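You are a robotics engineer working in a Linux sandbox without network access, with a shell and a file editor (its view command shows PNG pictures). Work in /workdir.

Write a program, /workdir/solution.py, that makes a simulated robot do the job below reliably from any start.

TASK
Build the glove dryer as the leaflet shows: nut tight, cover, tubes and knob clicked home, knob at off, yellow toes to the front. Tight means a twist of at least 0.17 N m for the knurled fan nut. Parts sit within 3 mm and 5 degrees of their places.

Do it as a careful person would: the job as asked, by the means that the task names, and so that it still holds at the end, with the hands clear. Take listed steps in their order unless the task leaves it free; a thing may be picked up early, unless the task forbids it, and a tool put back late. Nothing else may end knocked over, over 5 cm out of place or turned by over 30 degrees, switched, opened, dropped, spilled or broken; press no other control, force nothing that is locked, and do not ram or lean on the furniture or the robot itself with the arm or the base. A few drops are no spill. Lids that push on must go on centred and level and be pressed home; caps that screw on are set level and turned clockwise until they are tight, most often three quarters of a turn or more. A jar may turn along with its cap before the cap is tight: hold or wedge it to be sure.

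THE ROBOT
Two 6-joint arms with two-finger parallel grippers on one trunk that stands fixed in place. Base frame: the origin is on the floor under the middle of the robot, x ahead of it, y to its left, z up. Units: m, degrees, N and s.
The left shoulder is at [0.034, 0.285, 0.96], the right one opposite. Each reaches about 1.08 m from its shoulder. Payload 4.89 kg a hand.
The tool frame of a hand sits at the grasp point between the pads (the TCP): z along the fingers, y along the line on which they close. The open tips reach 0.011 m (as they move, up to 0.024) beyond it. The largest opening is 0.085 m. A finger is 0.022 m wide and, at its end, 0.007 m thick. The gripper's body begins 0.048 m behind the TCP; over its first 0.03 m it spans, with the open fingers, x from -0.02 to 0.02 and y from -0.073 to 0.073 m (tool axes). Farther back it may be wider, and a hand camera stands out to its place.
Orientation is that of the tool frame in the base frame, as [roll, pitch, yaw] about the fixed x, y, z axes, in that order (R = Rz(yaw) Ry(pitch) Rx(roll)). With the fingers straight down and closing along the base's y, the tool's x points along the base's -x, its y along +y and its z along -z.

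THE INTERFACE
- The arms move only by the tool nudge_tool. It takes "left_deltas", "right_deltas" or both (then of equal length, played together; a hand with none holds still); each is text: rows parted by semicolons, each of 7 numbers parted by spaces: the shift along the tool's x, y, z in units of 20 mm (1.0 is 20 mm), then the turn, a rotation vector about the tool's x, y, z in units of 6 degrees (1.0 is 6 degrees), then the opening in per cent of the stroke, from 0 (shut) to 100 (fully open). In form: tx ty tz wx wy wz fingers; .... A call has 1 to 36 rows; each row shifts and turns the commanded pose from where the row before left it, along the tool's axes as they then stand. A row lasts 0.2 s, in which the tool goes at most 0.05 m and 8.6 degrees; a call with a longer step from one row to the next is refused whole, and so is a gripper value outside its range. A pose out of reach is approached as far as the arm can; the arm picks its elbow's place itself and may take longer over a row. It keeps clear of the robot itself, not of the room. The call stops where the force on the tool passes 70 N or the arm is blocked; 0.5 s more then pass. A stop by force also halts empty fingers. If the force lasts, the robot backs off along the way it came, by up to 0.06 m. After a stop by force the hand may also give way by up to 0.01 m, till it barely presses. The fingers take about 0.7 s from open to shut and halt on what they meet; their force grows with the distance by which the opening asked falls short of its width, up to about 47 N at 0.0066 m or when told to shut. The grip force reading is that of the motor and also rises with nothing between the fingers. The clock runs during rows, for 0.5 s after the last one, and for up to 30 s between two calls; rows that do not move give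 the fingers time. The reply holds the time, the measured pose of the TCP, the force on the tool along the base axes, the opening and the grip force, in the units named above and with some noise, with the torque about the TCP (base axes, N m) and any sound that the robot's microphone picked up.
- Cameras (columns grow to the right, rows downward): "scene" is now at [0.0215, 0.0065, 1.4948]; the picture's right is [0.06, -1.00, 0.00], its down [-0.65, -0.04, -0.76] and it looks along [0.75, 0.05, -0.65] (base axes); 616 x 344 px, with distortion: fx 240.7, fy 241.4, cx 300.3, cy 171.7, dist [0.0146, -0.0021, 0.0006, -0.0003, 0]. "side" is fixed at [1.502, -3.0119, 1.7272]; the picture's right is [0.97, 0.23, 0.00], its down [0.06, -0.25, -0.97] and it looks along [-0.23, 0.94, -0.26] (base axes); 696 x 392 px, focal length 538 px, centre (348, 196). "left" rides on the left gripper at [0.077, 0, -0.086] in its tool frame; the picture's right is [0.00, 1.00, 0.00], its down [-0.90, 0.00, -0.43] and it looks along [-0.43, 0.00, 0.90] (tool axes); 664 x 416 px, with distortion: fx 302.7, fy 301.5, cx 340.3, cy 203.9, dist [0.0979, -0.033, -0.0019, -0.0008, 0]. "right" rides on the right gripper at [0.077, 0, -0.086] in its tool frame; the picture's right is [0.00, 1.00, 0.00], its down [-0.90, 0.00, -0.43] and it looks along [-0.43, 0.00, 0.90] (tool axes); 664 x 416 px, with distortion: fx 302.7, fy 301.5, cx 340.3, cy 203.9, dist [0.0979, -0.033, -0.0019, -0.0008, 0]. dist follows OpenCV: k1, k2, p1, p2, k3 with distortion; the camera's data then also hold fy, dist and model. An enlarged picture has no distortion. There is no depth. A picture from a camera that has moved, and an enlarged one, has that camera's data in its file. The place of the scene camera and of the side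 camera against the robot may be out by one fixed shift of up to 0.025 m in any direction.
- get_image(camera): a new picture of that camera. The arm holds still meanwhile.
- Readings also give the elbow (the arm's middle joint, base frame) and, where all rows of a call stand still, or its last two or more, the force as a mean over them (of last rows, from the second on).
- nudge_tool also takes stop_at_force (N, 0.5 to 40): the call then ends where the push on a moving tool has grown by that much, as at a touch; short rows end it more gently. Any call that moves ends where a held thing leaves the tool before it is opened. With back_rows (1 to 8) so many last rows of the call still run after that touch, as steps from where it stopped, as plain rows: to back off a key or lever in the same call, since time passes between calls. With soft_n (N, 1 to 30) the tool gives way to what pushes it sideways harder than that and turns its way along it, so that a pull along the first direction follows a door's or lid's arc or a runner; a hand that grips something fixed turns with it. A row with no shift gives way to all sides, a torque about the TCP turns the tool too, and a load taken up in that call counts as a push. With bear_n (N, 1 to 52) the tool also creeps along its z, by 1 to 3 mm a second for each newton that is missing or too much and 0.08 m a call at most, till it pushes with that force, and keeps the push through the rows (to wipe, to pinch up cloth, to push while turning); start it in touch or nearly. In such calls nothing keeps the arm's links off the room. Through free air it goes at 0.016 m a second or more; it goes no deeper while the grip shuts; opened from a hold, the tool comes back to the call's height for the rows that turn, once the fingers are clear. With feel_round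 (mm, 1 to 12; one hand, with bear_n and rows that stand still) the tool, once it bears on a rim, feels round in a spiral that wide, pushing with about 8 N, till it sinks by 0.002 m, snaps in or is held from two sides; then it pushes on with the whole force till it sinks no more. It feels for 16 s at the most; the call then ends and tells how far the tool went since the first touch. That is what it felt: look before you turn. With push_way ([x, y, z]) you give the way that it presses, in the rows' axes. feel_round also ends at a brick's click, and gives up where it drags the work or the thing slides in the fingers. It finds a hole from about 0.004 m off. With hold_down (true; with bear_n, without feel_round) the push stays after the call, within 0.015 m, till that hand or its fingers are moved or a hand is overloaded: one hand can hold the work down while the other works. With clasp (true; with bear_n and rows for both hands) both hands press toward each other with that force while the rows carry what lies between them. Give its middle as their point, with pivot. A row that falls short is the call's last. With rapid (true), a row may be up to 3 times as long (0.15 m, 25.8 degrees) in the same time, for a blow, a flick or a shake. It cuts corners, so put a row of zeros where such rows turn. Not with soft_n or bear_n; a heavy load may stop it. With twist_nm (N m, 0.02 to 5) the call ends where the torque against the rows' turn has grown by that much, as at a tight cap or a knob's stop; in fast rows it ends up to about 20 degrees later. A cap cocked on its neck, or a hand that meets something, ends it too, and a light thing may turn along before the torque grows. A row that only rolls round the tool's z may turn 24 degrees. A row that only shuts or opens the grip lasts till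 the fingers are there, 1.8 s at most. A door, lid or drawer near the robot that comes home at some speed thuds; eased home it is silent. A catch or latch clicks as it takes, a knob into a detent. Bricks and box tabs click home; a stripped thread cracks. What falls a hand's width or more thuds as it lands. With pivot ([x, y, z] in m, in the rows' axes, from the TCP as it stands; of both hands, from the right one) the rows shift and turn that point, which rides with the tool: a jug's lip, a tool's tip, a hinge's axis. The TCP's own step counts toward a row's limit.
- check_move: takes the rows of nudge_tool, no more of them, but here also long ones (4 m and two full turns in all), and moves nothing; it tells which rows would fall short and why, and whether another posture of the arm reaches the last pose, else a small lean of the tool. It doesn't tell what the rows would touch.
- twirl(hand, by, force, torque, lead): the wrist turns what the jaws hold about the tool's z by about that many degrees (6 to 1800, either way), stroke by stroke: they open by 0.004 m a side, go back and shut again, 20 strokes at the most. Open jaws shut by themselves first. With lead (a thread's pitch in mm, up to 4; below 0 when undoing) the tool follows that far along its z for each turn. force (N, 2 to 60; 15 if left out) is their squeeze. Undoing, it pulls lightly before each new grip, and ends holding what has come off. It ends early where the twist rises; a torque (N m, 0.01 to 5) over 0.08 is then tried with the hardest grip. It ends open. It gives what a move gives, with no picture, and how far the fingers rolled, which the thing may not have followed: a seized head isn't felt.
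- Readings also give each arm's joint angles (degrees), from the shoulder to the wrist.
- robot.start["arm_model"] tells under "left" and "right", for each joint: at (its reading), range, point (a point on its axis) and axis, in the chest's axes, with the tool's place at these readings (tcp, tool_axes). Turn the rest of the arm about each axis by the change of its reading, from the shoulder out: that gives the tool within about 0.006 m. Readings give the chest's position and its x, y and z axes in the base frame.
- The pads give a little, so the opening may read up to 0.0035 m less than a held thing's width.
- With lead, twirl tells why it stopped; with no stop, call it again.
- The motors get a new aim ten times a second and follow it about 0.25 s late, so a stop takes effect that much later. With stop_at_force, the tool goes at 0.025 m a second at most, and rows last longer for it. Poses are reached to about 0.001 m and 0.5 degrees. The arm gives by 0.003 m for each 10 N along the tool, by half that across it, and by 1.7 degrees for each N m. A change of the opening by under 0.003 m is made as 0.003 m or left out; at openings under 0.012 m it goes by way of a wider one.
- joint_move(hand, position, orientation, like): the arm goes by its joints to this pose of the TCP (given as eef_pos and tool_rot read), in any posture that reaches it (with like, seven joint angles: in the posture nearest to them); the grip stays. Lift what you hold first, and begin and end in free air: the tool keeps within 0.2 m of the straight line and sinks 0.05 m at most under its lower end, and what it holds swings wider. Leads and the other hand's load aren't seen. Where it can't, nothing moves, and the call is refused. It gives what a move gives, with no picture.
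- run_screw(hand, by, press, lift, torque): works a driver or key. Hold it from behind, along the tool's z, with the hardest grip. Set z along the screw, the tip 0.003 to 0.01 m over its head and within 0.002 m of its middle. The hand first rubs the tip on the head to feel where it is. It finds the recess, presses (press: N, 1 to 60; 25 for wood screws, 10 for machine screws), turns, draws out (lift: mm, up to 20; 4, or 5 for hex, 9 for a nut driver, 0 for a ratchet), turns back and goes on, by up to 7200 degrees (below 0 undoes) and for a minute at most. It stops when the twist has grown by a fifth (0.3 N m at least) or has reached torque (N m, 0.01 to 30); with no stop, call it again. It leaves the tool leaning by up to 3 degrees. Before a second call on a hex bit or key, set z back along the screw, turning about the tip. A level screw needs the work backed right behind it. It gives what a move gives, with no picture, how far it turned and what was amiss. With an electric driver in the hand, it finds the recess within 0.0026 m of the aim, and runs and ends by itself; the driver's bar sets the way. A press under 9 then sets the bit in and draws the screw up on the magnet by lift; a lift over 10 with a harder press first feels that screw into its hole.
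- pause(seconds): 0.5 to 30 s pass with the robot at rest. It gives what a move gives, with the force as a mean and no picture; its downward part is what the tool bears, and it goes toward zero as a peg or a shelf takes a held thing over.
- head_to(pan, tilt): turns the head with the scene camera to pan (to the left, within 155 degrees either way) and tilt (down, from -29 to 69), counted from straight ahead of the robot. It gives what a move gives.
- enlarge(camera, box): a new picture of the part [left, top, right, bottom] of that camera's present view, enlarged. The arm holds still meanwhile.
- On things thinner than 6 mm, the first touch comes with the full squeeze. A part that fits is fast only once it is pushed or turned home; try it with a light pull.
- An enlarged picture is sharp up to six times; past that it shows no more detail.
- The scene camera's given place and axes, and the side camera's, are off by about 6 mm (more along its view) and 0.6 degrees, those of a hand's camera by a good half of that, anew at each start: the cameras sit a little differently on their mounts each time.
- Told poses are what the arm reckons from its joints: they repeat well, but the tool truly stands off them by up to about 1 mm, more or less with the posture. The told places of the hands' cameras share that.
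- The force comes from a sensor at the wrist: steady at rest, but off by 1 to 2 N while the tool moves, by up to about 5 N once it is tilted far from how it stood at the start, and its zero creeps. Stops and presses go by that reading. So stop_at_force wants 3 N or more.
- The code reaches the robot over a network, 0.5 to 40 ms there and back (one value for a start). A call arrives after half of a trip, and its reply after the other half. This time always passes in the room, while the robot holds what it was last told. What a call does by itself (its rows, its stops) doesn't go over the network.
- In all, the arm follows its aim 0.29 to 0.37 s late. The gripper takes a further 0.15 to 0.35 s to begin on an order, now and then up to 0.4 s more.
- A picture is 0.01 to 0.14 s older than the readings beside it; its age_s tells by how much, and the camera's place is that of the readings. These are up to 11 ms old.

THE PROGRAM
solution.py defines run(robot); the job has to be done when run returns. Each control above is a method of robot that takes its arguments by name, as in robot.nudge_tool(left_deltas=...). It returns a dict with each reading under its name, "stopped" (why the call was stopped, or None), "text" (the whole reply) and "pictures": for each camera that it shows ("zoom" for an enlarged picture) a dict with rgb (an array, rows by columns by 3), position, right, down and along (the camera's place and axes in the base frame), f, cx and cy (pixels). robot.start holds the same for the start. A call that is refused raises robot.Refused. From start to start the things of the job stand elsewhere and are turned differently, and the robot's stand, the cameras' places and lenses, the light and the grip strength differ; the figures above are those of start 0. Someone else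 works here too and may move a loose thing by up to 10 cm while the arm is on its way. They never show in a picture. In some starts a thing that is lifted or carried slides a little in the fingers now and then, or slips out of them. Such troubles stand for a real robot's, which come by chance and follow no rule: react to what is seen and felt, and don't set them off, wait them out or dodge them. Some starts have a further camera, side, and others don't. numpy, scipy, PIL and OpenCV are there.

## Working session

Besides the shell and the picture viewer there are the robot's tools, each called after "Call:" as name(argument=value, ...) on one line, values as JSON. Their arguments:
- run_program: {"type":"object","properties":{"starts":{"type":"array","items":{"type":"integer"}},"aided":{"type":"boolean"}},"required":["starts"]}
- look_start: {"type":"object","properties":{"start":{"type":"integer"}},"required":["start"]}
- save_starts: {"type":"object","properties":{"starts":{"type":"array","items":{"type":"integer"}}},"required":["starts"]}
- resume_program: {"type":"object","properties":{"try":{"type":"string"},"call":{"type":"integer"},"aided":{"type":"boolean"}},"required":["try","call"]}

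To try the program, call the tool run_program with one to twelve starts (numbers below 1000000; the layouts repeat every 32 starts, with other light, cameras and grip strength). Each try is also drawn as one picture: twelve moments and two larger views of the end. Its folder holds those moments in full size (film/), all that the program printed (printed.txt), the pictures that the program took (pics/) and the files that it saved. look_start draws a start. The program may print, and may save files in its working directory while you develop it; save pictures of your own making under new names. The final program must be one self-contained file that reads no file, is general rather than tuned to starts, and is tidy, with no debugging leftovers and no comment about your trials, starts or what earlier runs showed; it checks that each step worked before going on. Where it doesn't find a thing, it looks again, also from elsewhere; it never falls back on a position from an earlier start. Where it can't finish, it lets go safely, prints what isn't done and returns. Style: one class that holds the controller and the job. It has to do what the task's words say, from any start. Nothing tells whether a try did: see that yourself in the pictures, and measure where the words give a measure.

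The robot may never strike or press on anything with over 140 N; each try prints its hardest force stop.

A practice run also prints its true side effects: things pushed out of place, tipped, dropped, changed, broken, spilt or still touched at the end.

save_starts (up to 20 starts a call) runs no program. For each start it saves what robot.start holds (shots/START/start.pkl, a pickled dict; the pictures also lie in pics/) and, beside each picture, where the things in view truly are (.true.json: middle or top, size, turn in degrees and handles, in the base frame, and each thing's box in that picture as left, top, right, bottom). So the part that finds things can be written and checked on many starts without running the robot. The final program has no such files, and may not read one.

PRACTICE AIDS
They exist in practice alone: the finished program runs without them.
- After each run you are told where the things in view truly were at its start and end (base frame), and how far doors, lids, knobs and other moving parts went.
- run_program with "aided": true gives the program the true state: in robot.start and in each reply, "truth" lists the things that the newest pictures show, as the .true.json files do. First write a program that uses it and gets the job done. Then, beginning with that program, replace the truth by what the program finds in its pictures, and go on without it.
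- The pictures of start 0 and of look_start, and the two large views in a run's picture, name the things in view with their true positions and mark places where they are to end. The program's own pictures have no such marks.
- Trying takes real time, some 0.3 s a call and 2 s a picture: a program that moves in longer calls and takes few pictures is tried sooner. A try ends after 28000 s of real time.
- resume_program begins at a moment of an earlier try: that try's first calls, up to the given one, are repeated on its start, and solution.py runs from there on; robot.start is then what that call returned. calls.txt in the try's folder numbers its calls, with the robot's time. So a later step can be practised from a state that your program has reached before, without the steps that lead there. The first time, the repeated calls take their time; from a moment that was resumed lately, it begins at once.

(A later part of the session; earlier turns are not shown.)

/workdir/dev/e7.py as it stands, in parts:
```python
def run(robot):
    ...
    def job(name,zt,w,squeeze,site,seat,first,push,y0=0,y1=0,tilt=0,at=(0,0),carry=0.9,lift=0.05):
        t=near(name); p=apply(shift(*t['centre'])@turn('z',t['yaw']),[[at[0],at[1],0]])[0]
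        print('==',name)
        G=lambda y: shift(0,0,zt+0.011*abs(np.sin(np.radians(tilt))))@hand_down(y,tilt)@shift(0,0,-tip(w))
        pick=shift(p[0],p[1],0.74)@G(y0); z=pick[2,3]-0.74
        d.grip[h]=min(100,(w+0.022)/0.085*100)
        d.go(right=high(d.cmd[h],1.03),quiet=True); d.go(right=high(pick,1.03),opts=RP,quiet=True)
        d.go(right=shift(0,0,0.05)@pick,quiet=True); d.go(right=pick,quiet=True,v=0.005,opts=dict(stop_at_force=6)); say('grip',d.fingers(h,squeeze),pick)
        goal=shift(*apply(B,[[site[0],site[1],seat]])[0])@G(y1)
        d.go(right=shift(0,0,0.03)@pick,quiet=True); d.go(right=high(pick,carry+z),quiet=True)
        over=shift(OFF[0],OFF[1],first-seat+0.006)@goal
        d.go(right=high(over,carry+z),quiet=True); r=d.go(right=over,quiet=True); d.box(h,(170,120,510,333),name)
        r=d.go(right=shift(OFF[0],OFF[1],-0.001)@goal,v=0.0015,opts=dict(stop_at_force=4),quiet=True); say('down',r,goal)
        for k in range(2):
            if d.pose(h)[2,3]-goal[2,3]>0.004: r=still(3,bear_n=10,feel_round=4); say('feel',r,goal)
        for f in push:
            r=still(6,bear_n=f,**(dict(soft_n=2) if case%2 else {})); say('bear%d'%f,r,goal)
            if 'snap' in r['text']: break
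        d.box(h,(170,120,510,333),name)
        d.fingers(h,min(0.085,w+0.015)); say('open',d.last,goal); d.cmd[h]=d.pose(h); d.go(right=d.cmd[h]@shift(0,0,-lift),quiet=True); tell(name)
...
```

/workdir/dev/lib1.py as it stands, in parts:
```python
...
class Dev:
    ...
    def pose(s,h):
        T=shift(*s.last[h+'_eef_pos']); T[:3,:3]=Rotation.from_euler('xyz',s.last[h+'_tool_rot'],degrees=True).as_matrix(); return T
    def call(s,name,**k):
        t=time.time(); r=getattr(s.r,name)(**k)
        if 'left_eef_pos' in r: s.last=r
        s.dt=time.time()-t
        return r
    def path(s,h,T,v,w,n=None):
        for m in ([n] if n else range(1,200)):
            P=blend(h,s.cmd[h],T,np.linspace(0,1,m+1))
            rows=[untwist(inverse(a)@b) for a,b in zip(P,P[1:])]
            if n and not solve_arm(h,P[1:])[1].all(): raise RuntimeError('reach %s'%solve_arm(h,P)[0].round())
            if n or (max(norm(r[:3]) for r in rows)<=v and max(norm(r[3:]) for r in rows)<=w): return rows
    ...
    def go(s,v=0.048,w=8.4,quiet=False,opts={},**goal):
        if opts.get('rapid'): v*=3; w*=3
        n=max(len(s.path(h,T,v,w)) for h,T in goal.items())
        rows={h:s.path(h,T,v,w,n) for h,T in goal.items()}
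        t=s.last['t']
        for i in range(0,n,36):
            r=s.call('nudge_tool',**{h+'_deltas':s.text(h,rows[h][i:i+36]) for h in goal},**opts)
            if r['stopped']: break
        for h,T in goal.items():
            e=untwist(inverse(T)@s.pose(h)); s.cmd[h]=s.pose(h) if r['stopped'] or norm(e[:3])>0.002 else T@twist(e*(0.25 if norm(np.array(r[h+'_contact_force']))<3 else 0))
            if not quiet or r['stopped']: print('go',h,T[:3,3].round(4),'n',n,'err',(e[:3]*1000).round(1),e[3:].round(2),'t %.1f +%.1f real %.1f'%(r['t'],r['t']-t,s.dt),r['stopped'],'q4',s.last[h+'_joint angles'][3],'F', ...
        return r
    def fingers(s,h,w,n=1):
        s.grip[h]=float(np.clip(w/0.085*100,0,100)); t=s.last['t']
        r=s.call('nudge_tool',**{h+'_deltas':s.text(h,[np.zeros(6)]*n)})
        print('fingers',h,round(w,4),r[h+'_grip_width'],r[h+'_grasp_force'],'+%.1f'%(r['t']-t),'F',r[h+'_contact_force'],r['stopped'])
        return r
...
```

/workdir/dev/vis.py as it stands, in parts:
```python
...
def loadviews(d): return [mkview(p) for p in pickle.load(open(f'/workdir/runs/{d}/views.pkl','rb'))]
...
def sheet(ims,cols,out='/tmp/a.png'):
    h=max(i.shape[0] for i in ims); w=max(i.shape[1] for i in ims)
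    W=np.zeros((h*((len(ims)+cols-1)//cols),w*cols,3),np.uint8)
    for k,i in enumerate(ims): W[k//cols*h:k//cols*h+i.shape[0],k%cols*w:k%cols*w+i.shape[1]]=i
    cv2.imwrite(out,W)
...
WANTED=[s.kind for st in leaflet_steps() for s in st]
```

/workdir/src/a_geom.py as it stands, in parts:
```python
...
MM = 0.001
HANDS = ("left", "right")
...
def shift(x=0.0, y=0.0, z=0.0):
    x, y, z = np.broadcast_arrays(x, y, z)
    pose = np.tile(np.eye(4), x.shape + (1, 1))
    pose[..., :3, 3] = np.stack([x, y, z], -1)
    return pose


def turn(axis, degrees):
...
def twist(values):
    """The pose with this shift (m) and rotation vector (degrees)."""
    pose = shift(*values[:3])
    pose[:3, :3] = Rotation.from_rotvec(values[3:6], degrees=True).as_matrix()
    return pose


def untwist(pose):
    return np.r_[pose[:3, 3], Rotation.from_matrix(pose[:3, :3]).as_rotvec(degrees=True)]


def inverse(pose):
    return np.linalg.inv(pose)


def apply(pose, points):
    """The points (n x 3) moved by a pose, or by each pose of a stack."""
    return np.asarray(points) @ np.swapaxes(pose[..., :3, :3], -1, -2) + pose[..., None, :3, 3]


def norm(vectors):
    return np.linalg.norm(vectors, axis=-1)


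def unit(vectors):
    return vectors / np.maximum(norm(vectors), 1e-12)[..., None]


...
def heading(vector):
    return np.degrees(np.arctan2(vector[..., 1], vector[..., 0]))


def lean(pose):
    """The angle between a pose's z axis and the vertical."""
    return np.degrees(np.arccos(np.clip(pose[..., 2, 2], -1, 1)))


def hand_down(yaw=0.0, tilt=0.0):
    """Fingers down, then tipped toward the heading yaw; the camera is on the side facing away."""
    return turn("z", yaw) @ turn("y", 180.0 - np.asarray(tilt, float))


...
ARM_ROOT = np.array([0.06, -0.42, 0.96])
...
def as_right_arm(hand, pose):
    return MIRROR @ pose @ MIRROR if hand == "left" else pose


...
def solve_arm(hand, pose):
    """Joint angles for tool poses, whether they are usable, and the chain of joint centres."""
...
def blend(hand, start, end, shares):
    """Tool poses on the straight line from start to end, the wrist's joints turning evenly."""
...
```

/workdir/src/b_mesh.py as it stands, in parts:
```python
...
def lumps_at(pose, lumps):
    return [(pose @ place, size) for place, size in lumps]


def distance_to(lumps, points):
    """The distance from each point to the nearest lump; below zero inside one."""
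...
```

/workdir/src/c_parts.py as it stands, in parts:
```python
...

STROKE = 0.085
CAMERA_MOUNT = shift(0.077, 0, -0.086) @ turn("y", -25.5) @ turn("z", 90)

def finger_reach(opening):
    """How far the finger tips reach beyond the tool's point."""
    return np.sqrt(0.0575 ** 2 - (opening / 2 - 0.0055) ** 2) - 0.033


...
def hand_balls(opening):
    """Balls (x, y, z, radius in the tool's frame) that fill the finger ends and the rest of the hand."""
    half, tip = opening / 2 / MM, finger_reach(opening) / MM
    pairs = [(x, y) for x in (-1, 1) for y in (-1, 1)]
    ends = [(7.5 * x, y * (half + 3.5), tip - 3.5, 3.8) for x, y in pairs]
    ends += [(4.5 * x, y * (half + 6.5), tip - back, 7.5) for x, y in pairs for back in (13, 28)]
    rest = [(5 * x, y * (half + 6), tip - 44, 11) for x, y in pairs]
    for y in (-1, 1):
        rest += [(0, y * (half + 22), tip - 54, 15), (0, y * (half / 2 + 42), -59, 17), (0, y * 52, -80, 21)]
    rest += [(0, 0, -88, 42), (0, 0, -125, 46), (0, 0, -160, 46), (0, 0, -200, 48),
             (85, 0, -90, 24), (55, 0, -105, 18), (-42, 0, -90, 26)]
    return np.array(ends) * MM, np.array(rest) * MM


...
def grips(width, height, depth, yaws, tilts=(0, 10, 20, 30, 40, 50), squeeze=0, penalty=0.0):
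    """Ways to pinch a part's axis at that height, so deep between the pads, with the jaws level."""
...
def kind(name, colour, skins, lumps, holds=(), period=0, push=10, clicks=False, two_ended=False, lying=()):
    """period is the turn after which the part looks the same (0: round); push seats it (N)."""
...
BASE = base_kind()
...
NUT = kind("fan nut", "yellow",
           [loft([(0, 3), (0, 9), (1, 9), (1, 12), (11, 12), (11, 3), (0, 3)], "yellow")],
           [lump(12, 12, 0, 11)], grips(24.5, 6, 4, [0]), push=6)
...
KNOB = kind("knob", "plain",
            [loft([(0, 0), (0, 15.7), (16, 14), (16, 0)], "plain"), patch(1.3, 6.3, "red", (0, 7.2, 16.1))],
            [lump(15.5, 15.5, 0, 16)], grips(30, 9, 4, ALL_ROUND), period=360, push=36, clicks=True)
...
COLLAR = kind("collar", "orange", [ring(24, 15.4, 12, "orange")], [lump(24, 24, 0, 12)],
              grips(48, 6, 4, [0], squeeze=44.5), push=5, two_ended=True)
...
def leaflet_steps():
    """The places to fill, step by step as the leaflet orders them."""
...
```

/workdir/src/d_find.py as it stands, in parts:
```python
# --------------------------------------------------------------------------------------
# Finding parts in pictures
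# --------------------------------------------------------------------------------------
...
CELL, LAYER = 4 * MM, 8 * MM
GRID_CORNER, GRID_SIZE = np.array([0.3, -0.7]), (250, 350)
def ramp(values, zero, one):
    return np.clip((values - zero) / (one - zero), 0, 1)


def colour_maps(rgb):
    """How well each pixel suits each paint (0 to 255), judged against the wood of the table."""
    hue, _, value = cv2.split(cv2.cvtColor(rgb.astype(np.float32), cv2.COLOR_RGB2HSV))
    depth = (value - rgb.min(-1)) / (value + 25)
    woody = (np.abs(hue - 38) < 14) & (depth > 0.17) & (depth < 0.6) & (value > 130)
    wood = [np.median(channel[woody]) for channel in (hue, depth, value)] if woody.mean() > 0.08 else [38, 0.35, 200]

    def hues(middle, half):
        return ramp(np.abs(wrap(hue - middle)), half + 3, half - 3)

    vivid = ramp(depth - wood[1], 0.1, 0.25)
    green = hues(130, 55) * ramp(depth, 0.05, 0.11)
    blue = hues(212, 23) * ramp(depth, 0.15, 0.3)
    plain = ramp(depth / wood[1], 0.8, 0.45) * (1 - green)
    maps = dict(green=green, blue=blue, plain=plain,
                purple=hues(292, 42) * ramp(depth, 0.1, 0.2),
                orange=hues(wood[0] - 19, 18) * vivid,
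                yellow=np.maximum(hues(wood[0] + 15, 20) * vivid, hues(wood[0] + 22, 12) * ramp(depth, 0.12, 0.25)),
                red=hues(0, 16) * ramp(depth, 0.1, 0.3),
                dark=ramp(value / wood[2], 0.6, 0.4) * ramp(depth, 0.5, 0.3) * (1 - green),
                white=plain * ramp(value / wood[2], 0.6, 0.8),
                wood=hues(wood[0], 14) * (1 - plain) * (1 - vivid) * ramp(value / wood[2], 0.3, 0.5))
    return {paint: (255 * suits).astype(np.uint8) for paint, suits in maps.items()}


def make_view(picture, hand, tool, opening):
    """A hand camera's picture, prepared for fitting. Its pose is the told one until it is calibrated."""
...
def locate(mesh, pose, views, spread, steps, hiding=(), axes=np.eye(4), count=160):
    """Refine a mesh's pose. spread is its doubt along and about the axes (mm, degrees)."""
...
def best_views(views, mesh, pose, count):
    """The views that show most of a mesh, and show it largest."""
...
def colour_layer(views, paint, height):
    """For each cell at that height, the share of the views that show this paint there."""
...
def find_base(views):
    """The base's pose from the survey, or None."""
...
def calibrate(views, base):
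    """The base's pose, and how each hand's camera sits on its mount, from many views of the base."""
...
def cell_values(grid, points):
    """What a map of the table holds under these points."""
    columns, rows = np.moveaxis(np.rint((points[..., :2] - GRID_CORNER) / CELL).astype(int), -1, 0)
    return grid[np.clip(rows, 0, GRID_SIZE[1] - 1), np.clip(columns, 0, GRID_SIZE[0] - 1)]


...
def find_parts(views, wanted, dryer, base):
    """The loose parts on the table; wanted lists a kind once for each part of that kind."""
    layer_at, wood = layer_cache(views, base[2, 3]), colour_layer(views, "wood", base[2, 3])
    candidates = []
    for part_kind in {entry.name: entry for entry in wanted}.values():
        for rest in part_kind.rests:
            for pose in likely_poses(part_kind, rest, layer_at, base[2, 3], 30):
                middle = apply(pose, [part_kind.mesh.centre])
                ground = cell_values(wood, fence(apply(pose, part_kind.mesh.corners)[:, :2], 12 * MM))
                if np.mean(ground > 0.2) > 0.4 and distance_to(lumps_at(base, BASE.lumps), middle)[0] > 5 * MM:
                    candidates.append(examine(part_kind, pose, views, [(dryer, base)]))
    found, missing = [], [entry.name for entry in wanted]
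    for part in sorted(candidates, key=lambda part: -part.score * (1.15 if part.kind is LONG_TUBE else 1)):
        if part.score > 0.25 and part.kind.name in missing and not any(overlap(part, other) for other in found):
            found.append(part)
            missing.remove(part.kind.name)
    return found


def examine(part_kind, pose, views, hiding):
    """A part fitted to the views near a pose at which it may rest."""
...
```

```bash
cd /workdir
python3 - <<'E'
s=open('src/d_find.py').read()
s=s.replace('''                white=plain * ramp(value / wood[2], 0.6, 0.8),
''','')
s=s.replace('''                if np.mean(ground > 0.2) > 0.4 and distance_to(lumps_at(base, BASE.lumps), middle)[0] > 5 * MM:
                    candidates.append(examine(part_kind, pose, views, [(dryer, base)]))
''','''                alone = ramp(np.mean(ground > 0.2), 0.25, 0.65)
                if alone > 0.4 and distance_to(lumps_at(base, BASE.lumps), middle)[0] > 5 * MM:
                    candidates.append(examine(part_kind, pose, views, [(dryer, base)]))
                    candidates[-1].score *= alone
''')
s+='''

def grid_points(height):
    rows, columns = np.indices(GRID_SIZE[::-1])
    return np.stack([*(GRID_CORNER + CELL * np.stack([columns, rows], -1)).transpose(2, 0, 1), 0 * rows + height], -1)


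def distance_map(region):
    """The distance from each cell to a region of cells; below zero inside it."""
    inside, outside = (cv2.distanceTransform(cells.astype(np.uint8), cv2.DIST_L2, 5) for cells in (region, ~region))
    return np.clip((outside - inside) * CELL, -1, 1)


def map_table(views, height, known):
    """Distances to the table's edge, to low things that are not among the known lumps, and to the leaflet."""
    wood, above = colour_layer(views, "wood", height), colour_layer(views, "wood", height + 0.04)
    _, labels, facts, _ = cv2.connectedComponentsWithStats((wood > 0.6).astype(np.uint8))
    top = np.zeros(wood.shape, np.uint8)
    cv2.fillConvexPoly(top, cv2.convexHull(np.argwhere(labels == 1 + np.argmax(facts[1:, 4]))[:, ::-1]), 1)
    strange = (top > 0) & (distance_to(known, grid_points(height + 0.015)) > 0.02)

    def patches(cells, width):
        return cv2.morphologyEx((cells & strange).astype(np.uint8), cv2.MORPH_OPEN, np.ones((width, width))) > 0

    return Record(height=height, edge=distance_map(top == 0), clutter=distance_map(patches(above < 0.25, 2)),
                  leaflet=distance_map(patches(wood < 0.15, 15)))
'''
open('src/d_find.py','w').write(s)
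s=open('src/c_parts.py').read()
s=s.replace('''    """Balls (x, y, z, radius in the tool's frame) that fill the finger ends and the rest of the hand."""''','''    """Balls (x, y, z, radius in the tool's frame) that fill the hand, the finger ends first."""''')
s=s.replace("return np.array(ends) * MM, np.array(rest) * MM","return np.array(ends + rest) * MM")
s=s.replace('''STROKE = 0.085
''','''STROKE, PLAY = 0.085, 0.014
FINGER_BALLS = 12
''')
open('src/c_parts.py','w').write(s)
E
cat > src/e_plan.py <<'E'


# --------------------------------------------------------------------------------------
# Planning grips and routes. A scene has the map of the table and the lumps that stand on it.
# --------------------------------------------------------------------------------------

CLUTTER_HEIGHT, LEAFLET_HEIGHT, LEAFLET_LEAN = 0.065, 0.31, 0.2
ARM_RADIUS, MOVE_COST = 0.058, 2.5


def room_at(scene, points):
    """The distance from points to the nearest thing on the table."""
    height = points[..., 2] - scene.table.height
    leaflet = np.maximum(cell_values(scene.table.leaflet, points) + LEAFLET_LEAN * height, height - LEAFLET_HEIGHT)
    clutter = np.maximum(cell_values(scene.table.clutter, points), height - CLUTTER_HEIGHT)
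    return np.minimum(distance_to(scene.lumps, points), np.minimum(leaflet, clutter))


def clearances(scene, tools, chains, balls):
    """For each tool pose the room left round the finger ends, and round the rest of the hand and arm."""
    forearm = [share * chains[:, 0] + (1 - share) * chains[:, 1] for share in (0.2, 0.4, 0.7)]
    centres = np.concatenate([apply(tools, balls[..., :3]), chains, np.stack(forearm, 1)], 1)
    radii = np.concatenate([np.broadcast_to(balls[..., 3], (len(tools), balls.shape[-2])),
                            np.full((len(tools), 7), ARM_RADIUS)], 1)
    over_table = centres[..., 2] - radii - scene.table.height
    # The finger ends may come closer to what is under them than to what is beside them.
    centres[:, :FINGER_BALLS, 2] += 5 * MM
    room = room_at(scene, centres) - radii
    fingers = np.where(over_table[:, :FINGER_BALLS] > 0.5 * MM, room[:, :FINGER_BALLS], 0)
    return fingers.min(1), np.minimum(room, over_table)[:, FINGER_BALLS:].min(1)


def shortfall(values, enough, scale):
    return (np.maximum(enough - values, 0) / scale) ** 2


def standoff(part_kind, grip):
    """How far the hand has to draw back for its finger tips to be well clear of the part."""
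    nearest = apply(inverse(grip.pose), part_kind.mesh.corners)[:, 2].min()
    return max(0.06, finger_reach(grip.width) - nearest + 0.025)


def grip_costs(scene, hand, part_kind, holds, poses, lift):
    """For each pose of a part and each grip: how awkward it is, and the like pose that suits it best."""
    alike = poses[:, None] @ part_kind.spins
    tools = alike[:, :, None] @ np.stack([grip.pose for grip in holds])
    costs = np.full(tools.shape[:3], np.inf)
    level = np.nonzero(tools[..., 2, 2] < -0.45)
    tools, which = tools[level], level[2]
    joints, usable, _ = solve_arm(hand, shift(0, 0, lift) @ tools)
    backs = np.array([standoff(part_kind, grip) for grip in holds])[which]
    usable &= solve_arm(hand, tools)[1] & solve_arm(hand, tools @ shift(0, 0, -backs))[1]
    if usable.any():
        tools, which, joints, backs = tools[usable], which[usable], joints[usable], backs[usable]
        balls = np.stack([hand_balls(grip.width + PLAY) for grip in holds])[which]
        stations = [tools, shift(0, 0, lift) @ tools, tools @ shift(0, 0, -backs / 2), tools @ shift(0, 0, -backs)]
        fingers, body = np.min([clearances(scene, at, solve_arm(hand, at)[2], balls) for at in stations], 0)
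        cost = (((180 - lean(tools)) / 35) ** 2 + shortfall(joints[:, 2], 28, 12)
                + shortfall(-np.abs(joints[:, 5]), -150, 25) + shortfall(-np.abs(joints[:, 4] - 90), -45, 15)
                + shortfall(fingers, 7 * MM, 2.5 * MM) + shortfall(body, 18 * MM, 7 * MM) + 0.001 * np.abs(joints[:, 5]))
        costs[tuple(index[usable] for index in level)] = np.where((fingers > 1.5 * MM) & (body > 2 * MM), cost, np.inf)
    return costs.min(1), alike[np.arange(len(poses))[:, None], costs.argmin(1)]


def options(scene, part_kind, poses, lift=0.015):
    """grip_costs for all of a kind's grips, with the left hand and then with the right one."""
    both = [grip_costs(scene, hand, part_kind, part_kind.grips, poses, lift) for hand in HANDS]
    costs, alike = (np.concatenate(halves, 1) for halves in zip(*both))
    return costs + [grip.penalty for grip in part_kind.grips * 2], alike


def site_options(scene, place, base):
    costs, alike = options(scene, place.kind, (base @ place.pose)[None], place.travel + 6 * MM)
    if place.kind is NUT:
        costs[:, [lean(grip.pose) < 179 for grip in NUT.grips * 2]] = np.inf
    return costs, alike


def resting_places(scene, part_kind, count=6):
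    """Upright poses on free spots of the table that both arms reach as well as may be."""
    points = grid_points(scene.table.height + 0.01)[::4, ::4].reshape(-1, 3)
    room = np.minimum(room_at(scene, points), cell_values(scene.table.edge, points) - 0.01)
    room -= norm(part_kind.mesh.corners[:, :2]).max()
    farther = np.maximum(*(norm((points - ARM_ROOT * [1, side, 1])[:, :2]) for side in (-1, 1)))
    worth = np.where(room > 0.015, 3 * np.minimum(room, 0.06) - np.maximum(farther, 0.78), -np.inf)
    spots = []
    while len(spots) < count and np.isfinite(worth.max()):
        spots.append(shift(*points[np.argmax(worth), :2], scene.table.height))
        worth[norm(points - spots[-1][:3, 3]) < 0.07] = -np.inf
    yaws = np.arange(0, part_kind.period or 1, 90 if part_kind is KNOB else 30)
    return (np.reshape(spots, (-1, 1, 4, 4)) @ turn("z", yaws)).reshape(-1, 4, 4)


def plan_move(scene, part, place, base, by_way_of_table=False):
    """The first move on the easiest way to bring a part to its place: straight there, or to a new grip."""
    part_kind = part.kind
    states = [options(scene, part_kind, part.pose[None]), site_options(scene, place, base)]
    direct = (states[0][0] + states[1][0]).min()
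    if by_way_of_table or direct > states[0][0].min() + states[1][0].min() + MOVE_COST:
        states.append(options(scene, part_kind, resting_places(scene, part_kind)))
    costs, alike = map(np.concatenate, zip(*states))
    links = np.array([(row + costs).min(1) for row in costs]) + MOVE_COST
    links[:, 0] = np.inf
    if by_way_of_table:
        links[0, 1] = np.inf
    to_go = np.where(np.arange(len(costs)) == 1, 0, np.inf)
    for _ in range(2):
        to_go = np.minimum(to_go, (links + to_go).min(1))
    target = np.argmin(links[0] + to_go)
    choice = np.argmin(costs[0] + costs[target])
    hand, grip = divmod(choice, len(part_kind.grips))
    return Record(cost=links[0, target] + to_go[target], part=part, hand=HANDS[hand], grip=part_kind.grips[grip],
                  start=alike[0, choice], end=alike[target, choice], place=place if target == 1 else None)


def raised(hand, pose, height, pull=0.0):
    """The pose lifted to that height and drawn toward the shoulder, by more if the reach calls for it."""
    inward = unit((as_right_arm(hand, shift(*ARM_ROOT))[:3, 3] - pose[:3, 3])[:2])
    pulls = pull + np.arange(0, 0.3, 0.004)
    poses = shift(pulls * inward[0], pulls * inward[1], max(height - pose[2, 3], 0)) @ pose
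    return poses[np.argmax(solve_arm(hand, poses)[0][:, 2] > 12)]


def plan_route(scene, hand, start, goal, opening, cargo):
    """Poses to pass from start to goal, and the least room on the way. cargo: points of a held part."""
    balls = hand_balls(opening)

    def room_along(tools):
        _, usable, chains = solve_arm(hand, tools)
        room = np.minimum(*clearances(scene, tools, chains, balls))
        if len(cargo):
            points = apply(tools, cargo)
            room = np.minimum(room, np.minimum(room_at(scene, points), points[..., 2] - scene.table.height).min(1))
        usable[[0, -1]] = True
        return np.where(usable, room, -1.0)

    routes = [[start, goal]] + [
        [start, raised(hand, start, scene.table.height + height, pull), raised(hand, goal, scene.table.height + height, pull), goal]
        for height in (0.12, 0.17, 0.22, 0.28, 0.34, 0.42) for pull in (0.0, 0.07, 0.2)]
    best = None
    for route in routes:
        legs = [(first, second) for first, second in zip(route, route[1:]) if not np.allclose(first, second)]
        tools = np.concatenate([start[None]] + [
            blend(hand, *leg, np.linspace(0, 1, 2 + int(leg_length(hand, *leg) / 0.015))[1:]) for leg in legs])
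        room = room_along(tools)
        gone = np.r_[0, np.cumsum(norm(np.diff(tools[:, :3, 3], axis=0)))]
        wanted = np.minimum(0.03, np.minimum(room[0] + 0.25 * gone, room[-1] + 0.25 * (gone[-1] - gone)))
        cost = gone[-1] + 0.05 * len(legs) + 0.1 * shortfall(room, wanted, 5 * MM).max() + 5 * (room.min() < 0)
        if best is None or cost < best.cost:
            best = Record(cost=cost, poses=[second for _, second in legs], room=(room - np.minimum(wanted, 0)).min())
        if np.all(room >= wanted - 1 * MM):
            break
    return best


def leg_length(hand, start, end):
    """How far the hand's outer parts travel between two poses."""
    turns = np.abs(np.subtract(*solve_arm(hand, np.stack([start, end]))[0][:, 3:])).sum()
    return norm(end[:3, 3] - start[:3, 3]) + 0.08 * np.radians(turns)


def outer_points(part_kind, pose):
    """A few points that span a part, for keeping it clear while it is carried."""
    ways = turn("z", np.arange(0, 360, 45))[:, :3, 0]
    points = []
    for place, (half_x, half_y, half_z, rounding) in lumps_at(pose, part_kind.lumps):
        round_about = np.sign(ways.round(3)) * [half_x - rounding, half_y - rounding, 0] + rounding * ways
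        points += [apply(place, round_about + [0, 0, z]) for z in np.linspace(-half_z, half_z, 2 + int(half_z / 0.025))]
    return np.concatenate(points)
E
cat > dev/t_plan.py <<'E'
exec(open('/workdir/dev/vis.py').read())
K={k.name:k for k in WANTED}
def load(s):
    f='/workdir/dev/table%d.pkl'%s
    B,M,P=pickle.load(open('/workdir/dev/scene%d.pkl'%s,'rb')); P=[Record(kind=K[n],pose=p) for n,p in P]
    if not os.path.exists(f):
        V=[v for v in loadviews('012_start%d'%s) if v.tag=='survey']
        for v in V: v.pose=v.told@M[v.hand]
        pickle.dump(map_table(V,B[2,3],lumps_at(B,BASE.lumps)+[l for p in P for l in lumps_at(p.pose,p.kind.lumps)]),open(f,'wb'))
    return B,P,pickle.load(open(f,'rb'))
if __name__=='__main__':
  ims=[]
  for s in (128,129,130,132,133,135,142,146,147,157):
    B,P,T=load(s)
    im=np.stack([T.edge>0,T.clutter>0,T.leaflet>0],-1)*np.array([90,80,80]); im[distance_to([l for p in P for l in lumps_at(p.pose,p.kind.lumps)]+lumps_at(B,BASE.lumps),grid_points(.75))<0]=255
    sc=Record(table=T,lumps=[l for p in P for l in lumps_at(p.pose,p.kind.lumps)]+lumps_at(B,BASE.lumps))
    for p in resting_places(sc,COLLAR): c=np.rint((p[:2,3]-GRID_CORNER)/CELL).astype(int); im[c[1]-1:c[1]+2,c[0]-1:c[0]+2]=(0,0,255)
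    ims.append(im.transpose(1,0,2)[::-1,::-1].astype('u1'))
  sheet(ims,5)
E
python3 dev/t_plan.py
```

```text
(no output)
```

View /tmp/a.png

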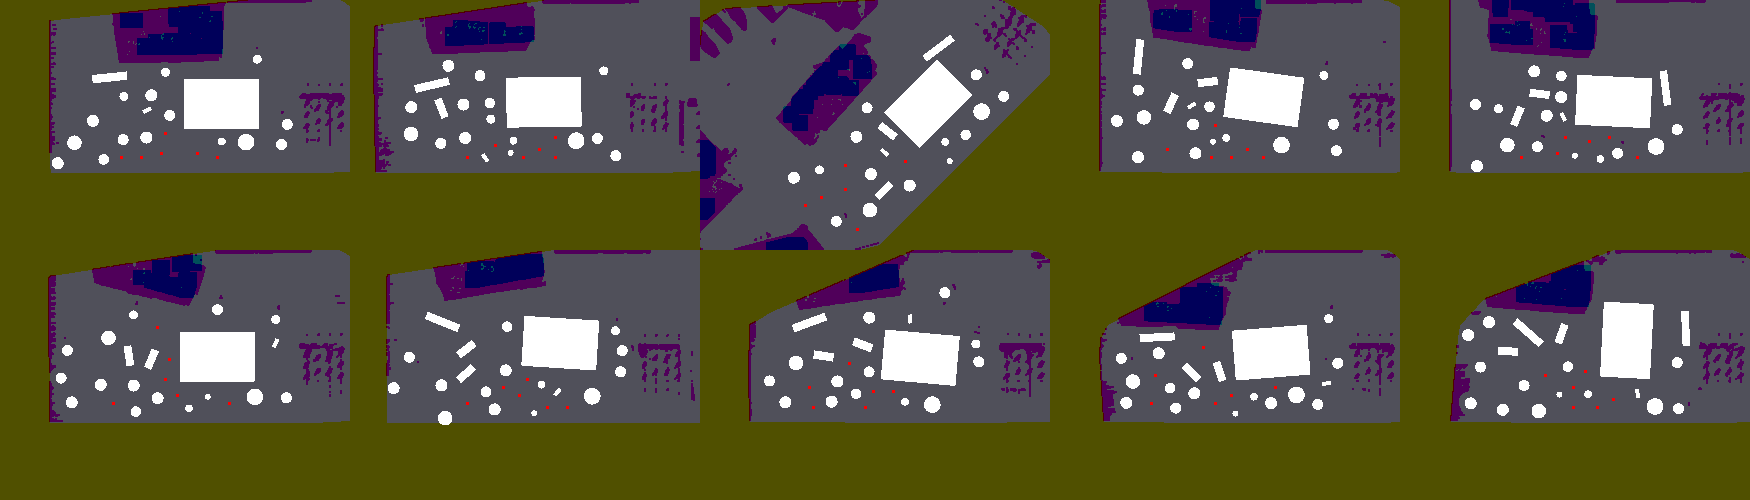

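```bash
cd /workdir; python3 - <<'E'
s=open('src/d_find.py').read()
i=s.index('def map_table')
s=s[:i]+'''def largest_patch(cells):
    count, labels, facts, _ = cv2.connectedComponentsWithStats(cells.astype(np.uint8))
    return labels == 1 + np.argmax(facts[1:, cv2.CC_STAT_AREA]) if count > 1 else cells


def wide_patches(cells, width):
    return cv2.morphologyEx(cells.astype(np.uint8), cv2.MORPH_OPEN, np.ones((width, width))) > 0


def map_table(views, height, known):
    """Distances to the table's edge, to low things that are not among the known lumps, and to the leaflet."""
    wood, above = colour_layer(views, "wood", height), colour_layer(views, "wood", height + 0.04)
    top = np.zeros(wood.shape, np.uint8)
    cv2.fillConvexPoly(top, cv2.convexHull(np.argwhere(largest_patch(wood > 0.55))[:, ::-1]), 1)
    strange = distance_to(known, grid_points(height + 0.015)) > 0.02
    hidden = wide_patches(strange & (cv2.blur(wood, (5, 5)) < 0.3), 11)
    leaflet = hidden & (distance_map(largest_patch(wide_patches(hidden & (top > 0), 11))) < 0.1)
    return Record(height=height, edge=distance_map(top == 0), leaflet=distance_map(leaflet),
                  clutter=distance_map(wide_patches(strange & (top > 0) & (above < 0.25), 2)))
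'''
open('src/d_find.py','w').write(s)
s=open('src/e_plan.py').read()
s=s.replace('''def room_at(scene, points):
    """The distance from points to the nearest thing on the table."""''','''def room_at(scene, points, radii=0.0):
    """The room between balls and the things on the table. Unknown clutter never quite rules a place out."""''')
s=s.replace('''    return np.minimum(distance_to(scene.lumps, points), np.minimum(leaflet, clutter))''','''    return np.minimum(np.minimum(distance_to(scene.lumps, points), leaflet) - radii, np.maximum(clutter - radii, 3 * MM))''')
s=s.replace("room_at(scene, centres) - radii","room_at(scene, centres, radii)")
open('src/e_plan.py','w').write(s)
E
cat > src/f_job.py <<'E'


# --------------------------------------------------------------------------------------
# The controller and the job
# --------------------------------------------------------------------------------------

# Stations of the left hand (x, y, yaw, tilt) for looking over the table; the right one mirrors them.
SURVEY = [(0.50, 0.14, -15, 0), (0.66, 0.14, 20, 0), (0.78, 0.14, -20, 5), (0.83, 0.16, 0, 22),
          (0.83, 0.38, -20, 18), (0.74, 0.40, 20, 0), (0.62, 0.40, -25, 0), (0.48, 0.38, 15, 0)]
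SURVEY_HEIGHT = 1.12
PARKED = shift(0.42, -0.45, SURVEY_HEIGHT) @ hand_down()
THREAD_START, NUT_TORQUE = 5.4 * MM, 0.26
TRIES = 7


class Setback(Exception):
    """Something went wrong that another try may put right."""


class Lost(Setback):
    """A thing is not where it was believed to be."""


class Stuck(Exception):
    """The job cannot be finished."""


class GloveDryer:
    """Builds the glove dryer with two arms and their hand cameras."""

    def __init__(self, robot):
        self.robot = robot
        self.readings = robot.start
        self.aim = {hand: self.tool(hand) for hand in HANDS}
        self.opening = {hand: STROKE for hand in HANDS}
        self.mounts = None
        self.clicked = False
        self.steps = leaflet_steps()
        self.places = [place for step in self.steps for place in step]
        self.base = self.table = self.load = None
        self.dryer = BASE.mesh
        self.parts = []
        self.surveys = 0

    # ----- The arms ------------------------------------------------------------------

    def call(self, control, **arguments):
        reply = getattr(self.robot, control)(**arguments)
        if "left_eef_pos" in reply:
            self.readings = reply
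        heard = " ".join(line for line in reply["text"].splitlines() if line.startswith("heard"))
        self.clicked |= "snap" in heard or "click" in heard
        return reply

    def tool(self, hand):
        pose = shift(*self.readings[hand + "_eef_pos"])
        pose[:3, :3] = Rotation.from_euler("xyz", self.readings[hand + "_tool_rot"], degrees=True).as_matrix()
        return pose

    def width(self, hand):
        return self.readings[hand + "_grip_width"]

    def nudge(self, rows, **options):
        """Play rows of shifts (m) and turns (degrees) for one hand or both; tells why they were stopped."""
        for hand, steps in rows.items():
            table = np.c_[np.array(steps) / ([0.02] * 3 + [6] * 3), np.full(len(steps), 100 * self.opening[hand] / STROKE)]
            options[hand + "_deltas"] = ";".join(" ".join(f"{value:.5f}" for value in row) for row in table)
        return self.call("nudge_tool", **options)["stopped"] or ""

    def rows_to(self, goals, pace):
        count = max(1, int(max(norm((goal - self.aim[hand])[:3, 3]) for hand, goal in goals.items()) / pace))
        while True:
            paths = {hand: blend(hand, self.aim[hand], goal, np.linspace(0, 1, count + 1)) for hand, goal in goals.items()}
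            rows = {hand: np.array([untwist(step) for step in inverse(path[:-1]) @ path[1:]]) for hand, path in paths.items()}
            excess = max(max(norm(steps[:, :3]).max() / pace, norm(steps[:, 3:]).max() / 8.2) for steps in rows.values())
            if excess <= 1:
                return rows
            count = max(count + 1, int(count * excess))

    def move(self, goals, pace=0.045, guard=None):
        """Move straight to the goals, by pace metres a row. With a guard (N), tells whether a touch ended it."""
        for _ in range(3):
            rows, stop = self.rows_to(goals, pace), ""
            for first in range(0, len(next(iter(rows.values()))), 36):
                stop = stop or self.nudge({hand: steps[first:first + 36] for hand, steps in rows.items()},
                                          **({"stop_at_force": guard} if guard else {}))
            misses = {hand: untwist(inverse(goal) @ self.tool(hand)) for hand, goal in goals.items()}
            astray = any(norm(miss[:3]) > 2 * MM or norm(miss[3:]) > 1.5 for miss in misses.values())
            for hand, goal in goals.items():
                self.aim[hand] = self.tool(hand) if stop or astray else goal @ twist(0.3 * misses[hand])
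            if "left the tool" in stop:
                if self.load:
                    self.notice_drop()
            elif stop and not guard:
                raise Setback("the arm met something: " + stop)
            elif stop or not astray:
                return bool(stop)
        if any(norm(miss[:3]) > 6 * MM for miss in misses.values()):
            raise Setback("the arm does not get to where it is sent")
        return False

    def notice_drop(self):
        name, self.load = self.load.kind.name, None
        raise Lost(f"the {name} slipped out of the fingers")

    def set_fingers(self, hand, opening):
        self.opening[hand] = min(opening, STROKE)
        self.nudge({hand: np.zeros((1, 6))})

    def bear(self, hand, force, rows=5, **options):
        """Press straight down with this force, wherever the tool points."""
        self.nudge({hand: np.zeros((rows, 6))}, bear_n=force, push_way=(-self.tool(hand)[2, :3]).tolist(), **options)
        self.aim[hand] = self.tool(hand)

    def scene(self, without=None, filled=()):
        """What stands on the table, leaving out one loose part and taking further places as filled."""
        lumps = lumps_at(self.base, BASE.lumps)
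        for place in self.places:
            if place.filled or any(place is other for other in filled):
                lumps += lumps_at(self.base @ place.pose, place.kind.lumps)
        for part in self.parts:
            if part is not without:
                lumps += lumps_at(part.pose, part.kind.lumps)
        return Record(table=self.table, lumps=lumps)

    def travel(self, hand, goal, guard=None):
        """Go to a pose by a route that keeps the arm and its load clear of everything known."""
        cargo = outer_points(self.load.kind, self.load.pose) if self.load else []
        route = plan_route(self.scene(), hand, self.aim[hand], goal, self.opening[hand], cargo)
        if route.room < -2 * MM:
            raise Setback("there is no free way for the arm")
        for pose in route.poses[:-1]:
            self.move({hand: pose})
        if self.move({hand: goal}, guard=guard):
            raise Setback("the hand met something on its way")

    def park(self, hand):
        parked = as_right_arm(hand, PARKED)
        if norm((self.aim[hand] - parked)[:3, 3]) > 0.1:
            self.travel(hand, parked)

    def make_way_for(self, hand):
        self.park(HANDS[1 - HANDS.index(hand)])

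    # ----- Looking -------------------------------------------------------------------

    def look(self, hand, box=(0, 0, 1, 1)):
        """A view through a hand's camera, free of distortion; box is in shares of the whole picture."""
        size = self.robot.start["pictures"][hand]["rgb"].shape[1::-1]
        reply = self.call("enlarge", camera=hand, box=np.rint(np.tile(size, 2) * box).astype(int).tolist())
        view = make_view(reply["pictures"]["zoom"], hand, self.tool(hand), self.width(hand))
        if self.mounts:
            view.pose = view.told @ self.mounts[hand]
        return view

    def sweep(self):
        """Views of the whole table. Each sweep takes them from somewhat other places than the last."""
        aside, swing = [(0, 0), (0.04, 14), (-0.03, -14)][self.surveys % 3]
        self.surveys += 1
        views = []
        for x, y, yaw, tilt in SURVEY:
            station = raised("left", shift(x, y + aside, SURVEY_HEIGHT) @ hand_down(yaw + swing, tilt), 0)
            self.move({"left": station, "right": as_right_arm("left", station)})
            views += [self.look(hand, box) for hand in HANDS for box in ((0, 0, 0.6, 0.6), (0.4, 0, 1, 0.6))]
        return views

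    def survey(self):
        """Find the base, every part that is not yet built in, and the free room on the table."""
        if self.table:
            for hand in HANDS:
                self.park(hand)
        self.opening = {hand: STROKE for hand in HANDS}
        wanted = [place.kind for place in self.places if not place.filled]
        for _ in range(3):
            views = self.sweep()
            base = self.refit_base(views) or find_base(views, self.dryer)
            if base:
                self.base = base.pose
                self.take_stock(views, wanted)
                if len(self.parts) == len(wanted):
                    return
        if self.base is None:
            raise Stuck("the dryer's base is nowhere to be seen")

    def take_stock(self, views, wanted):
        if not self.mounts:
            self.parts = []
            self.table = map_table(views, self.base[2, 3], lumps_at(self.base, BASE.lumps))
            close_views = [view for hand in HANDS for view in self.view_base(hand)]
            self.base, self.mounts = calibrate(close_views + best_views(views, BASE.mesh, self.base, 8), self.base)
            for view in views:
                view.pose = view.told @ self.mounts[view.hand]
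        self.parts = find_parts(views, wanted, self.dryer, self.base)
        self.table = map_table(views, self.base[2, 3], Record(table=None, lumps=self.scene().lumps).lumps)

    def view_base(self, hand):
        """Views of the base from well above the parts, with the camera turned several ways."""
        self.make_way_for(hand)
        middle = self.base[:3, 3] + [0, 0, 0.07]
        ahead = heading(middle - as_right_arm(hand, shift(*ARM_ROOT))[:3, 3])
        views = []
        for swing, steepest, roll in ((0, 10, -60), (-30, 30, 0), (25, 48, 20), (0, 10, 70)):
            for tilt in range(steepest, 70, 5):
                camera = shift(*middle) @ hand_down(ahead + swing, tilt) @ turn("z", 90 + roll) @ shift(0, 0, -0.33)
                pose = camera @ turn("x", -14) @ inverse(CAMERA_MOUNT)
                route = plan_route(self.scene(), hand, self.aim[hand], pose, STROKE, [])
                if pose[2, 3] > self.base[2, 3] + 0.21 and solve_arm(hand, pose)[1] and route.direct:
                    self.move({hand: pose})
                    views.append(self.look(hand, (0.22, 0.02, 0.81, 0.61)))
                    break
        return views

    def refit_base(self, views, hiding=()):
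        """The base near where it is believed to be, or None if the views do not show it there."""
        if self.base is None:
            return None
        views = best_views(views, BASE.mesh, self.base, 8) if len(views) > 1 else views
        for spread, steps in (([2, 2, 0, 0, 0, 0.5], (2, 1, 1)), ([15, 15, 0, 0, 0, 4], (8, 8, 4, 4, 2, 1))):
            result = locate(self.dryer, self.base, views, spread, steps, hiding, count=500)
            if result.support > 0.33 and result.seen > 30:
                return result
        return None

    def look_at_part(self, hand, part):
        """Correct a loose part's pose from close by."""
        view = self.look(hand)
        hiding = [(self.dryer, self.base)]
        result = examine(part.kind, part.pose, [view], hiding, close=True)
        if result.score < 0.25:
            raise Lost(f"the {part.kind.name} is not where it was seen")
        part.pose = result.pose

    def look_at_load(self, hand):
        """Measure how the load sits in the fingers; it may have slid down. Returns the view."""
        view, load = self.look(hand), self.load
        result = find_in_hand(load.kind, view.tool @ load.pose, view)
        if result.score < 0.2:
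            self.notice_drop()
        load.pose = inverse(view.tool) @ result.pose
        return view

    # ----- Handling one part -----------------------------------------------------------

    def pick(self, move):
        hand, grip, part = move.hand, move.grip, move.part
        self.make_way_for(hand)
        part.pose = move.start
        back = shift(0, 0, -standoff(part.kind, grip))
        self.opening[hand] = min(grip.width + PLAY, STROKE)
        self.travel(hand, part.pose @ grip.pose @ back)
        self.look_at_part(hand, part)
        if not np.isfinite(grip_costs(self.scene(part), hand, part.kind, [grip], part.pose[None], 0.01, np.eye(4)[None])[0]).all():
            raise Setback(f"the {part.kind.name} lies otherwise than it seemed")
        goal = part.pose @ grip.pose
        self.move({hand: goal @ shift(0, 0, 0.01) @ back})
        if self.move({hand: goal}, 5 * MM, guard=6) and norm((self.tool(hand) - goal)[:3, 3]) > 2.5 * MM:
            raise Setback(f"the fingers met something beside the {part.kind.name}")
        self.set_fingers(hand, grip.squeeze)
        if not -5 * MM < self.width(hand) - grip.width < 3 * MM:
            self.set_fingers(hand, grip.width + PLAY)
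            raise Setback(f"the fingers did not close on the {part.kind.name} as they should")
        self.parts = [other for other in self.parts if other is not part]
        self.load = Record(kind=part.kind, hand=hand, grip=grip, pose=inverse(self.tool(hand)) @ part.pose)
        self.move({hand: shift(0, 0, 0.014) @ goal}, 7 * MM)

    def bring_over(self, hand, end, travel):
        """Carry the load over the pose end (given against the base) and aim anew by what the camera sees."""
        goal = self.base @ end @ inverse(self.load.pose)
        self.travel(hand, raised(hand, goal, goal[2, 3] + travel + 0.035))
        view = self.look_at_load(hand)
        return view

    def let_go(self, hand):
        grip, part_kind, self.load = self.load.grip, self.load.kind, None
        self.set_fingers(hand, grip.width + PLAY)
        self.aim[hand] = self.tool(hand)
        self.move({hand: self.aim[hand] @ shift(0, 0, -standoff(part_kind, grip))}, 0.012)


def run(robot):
    GloveDryer(robot).build()
E
rm dev/table*.pkl; python3 dev/t_plan.py
```

```text
(no output)
```

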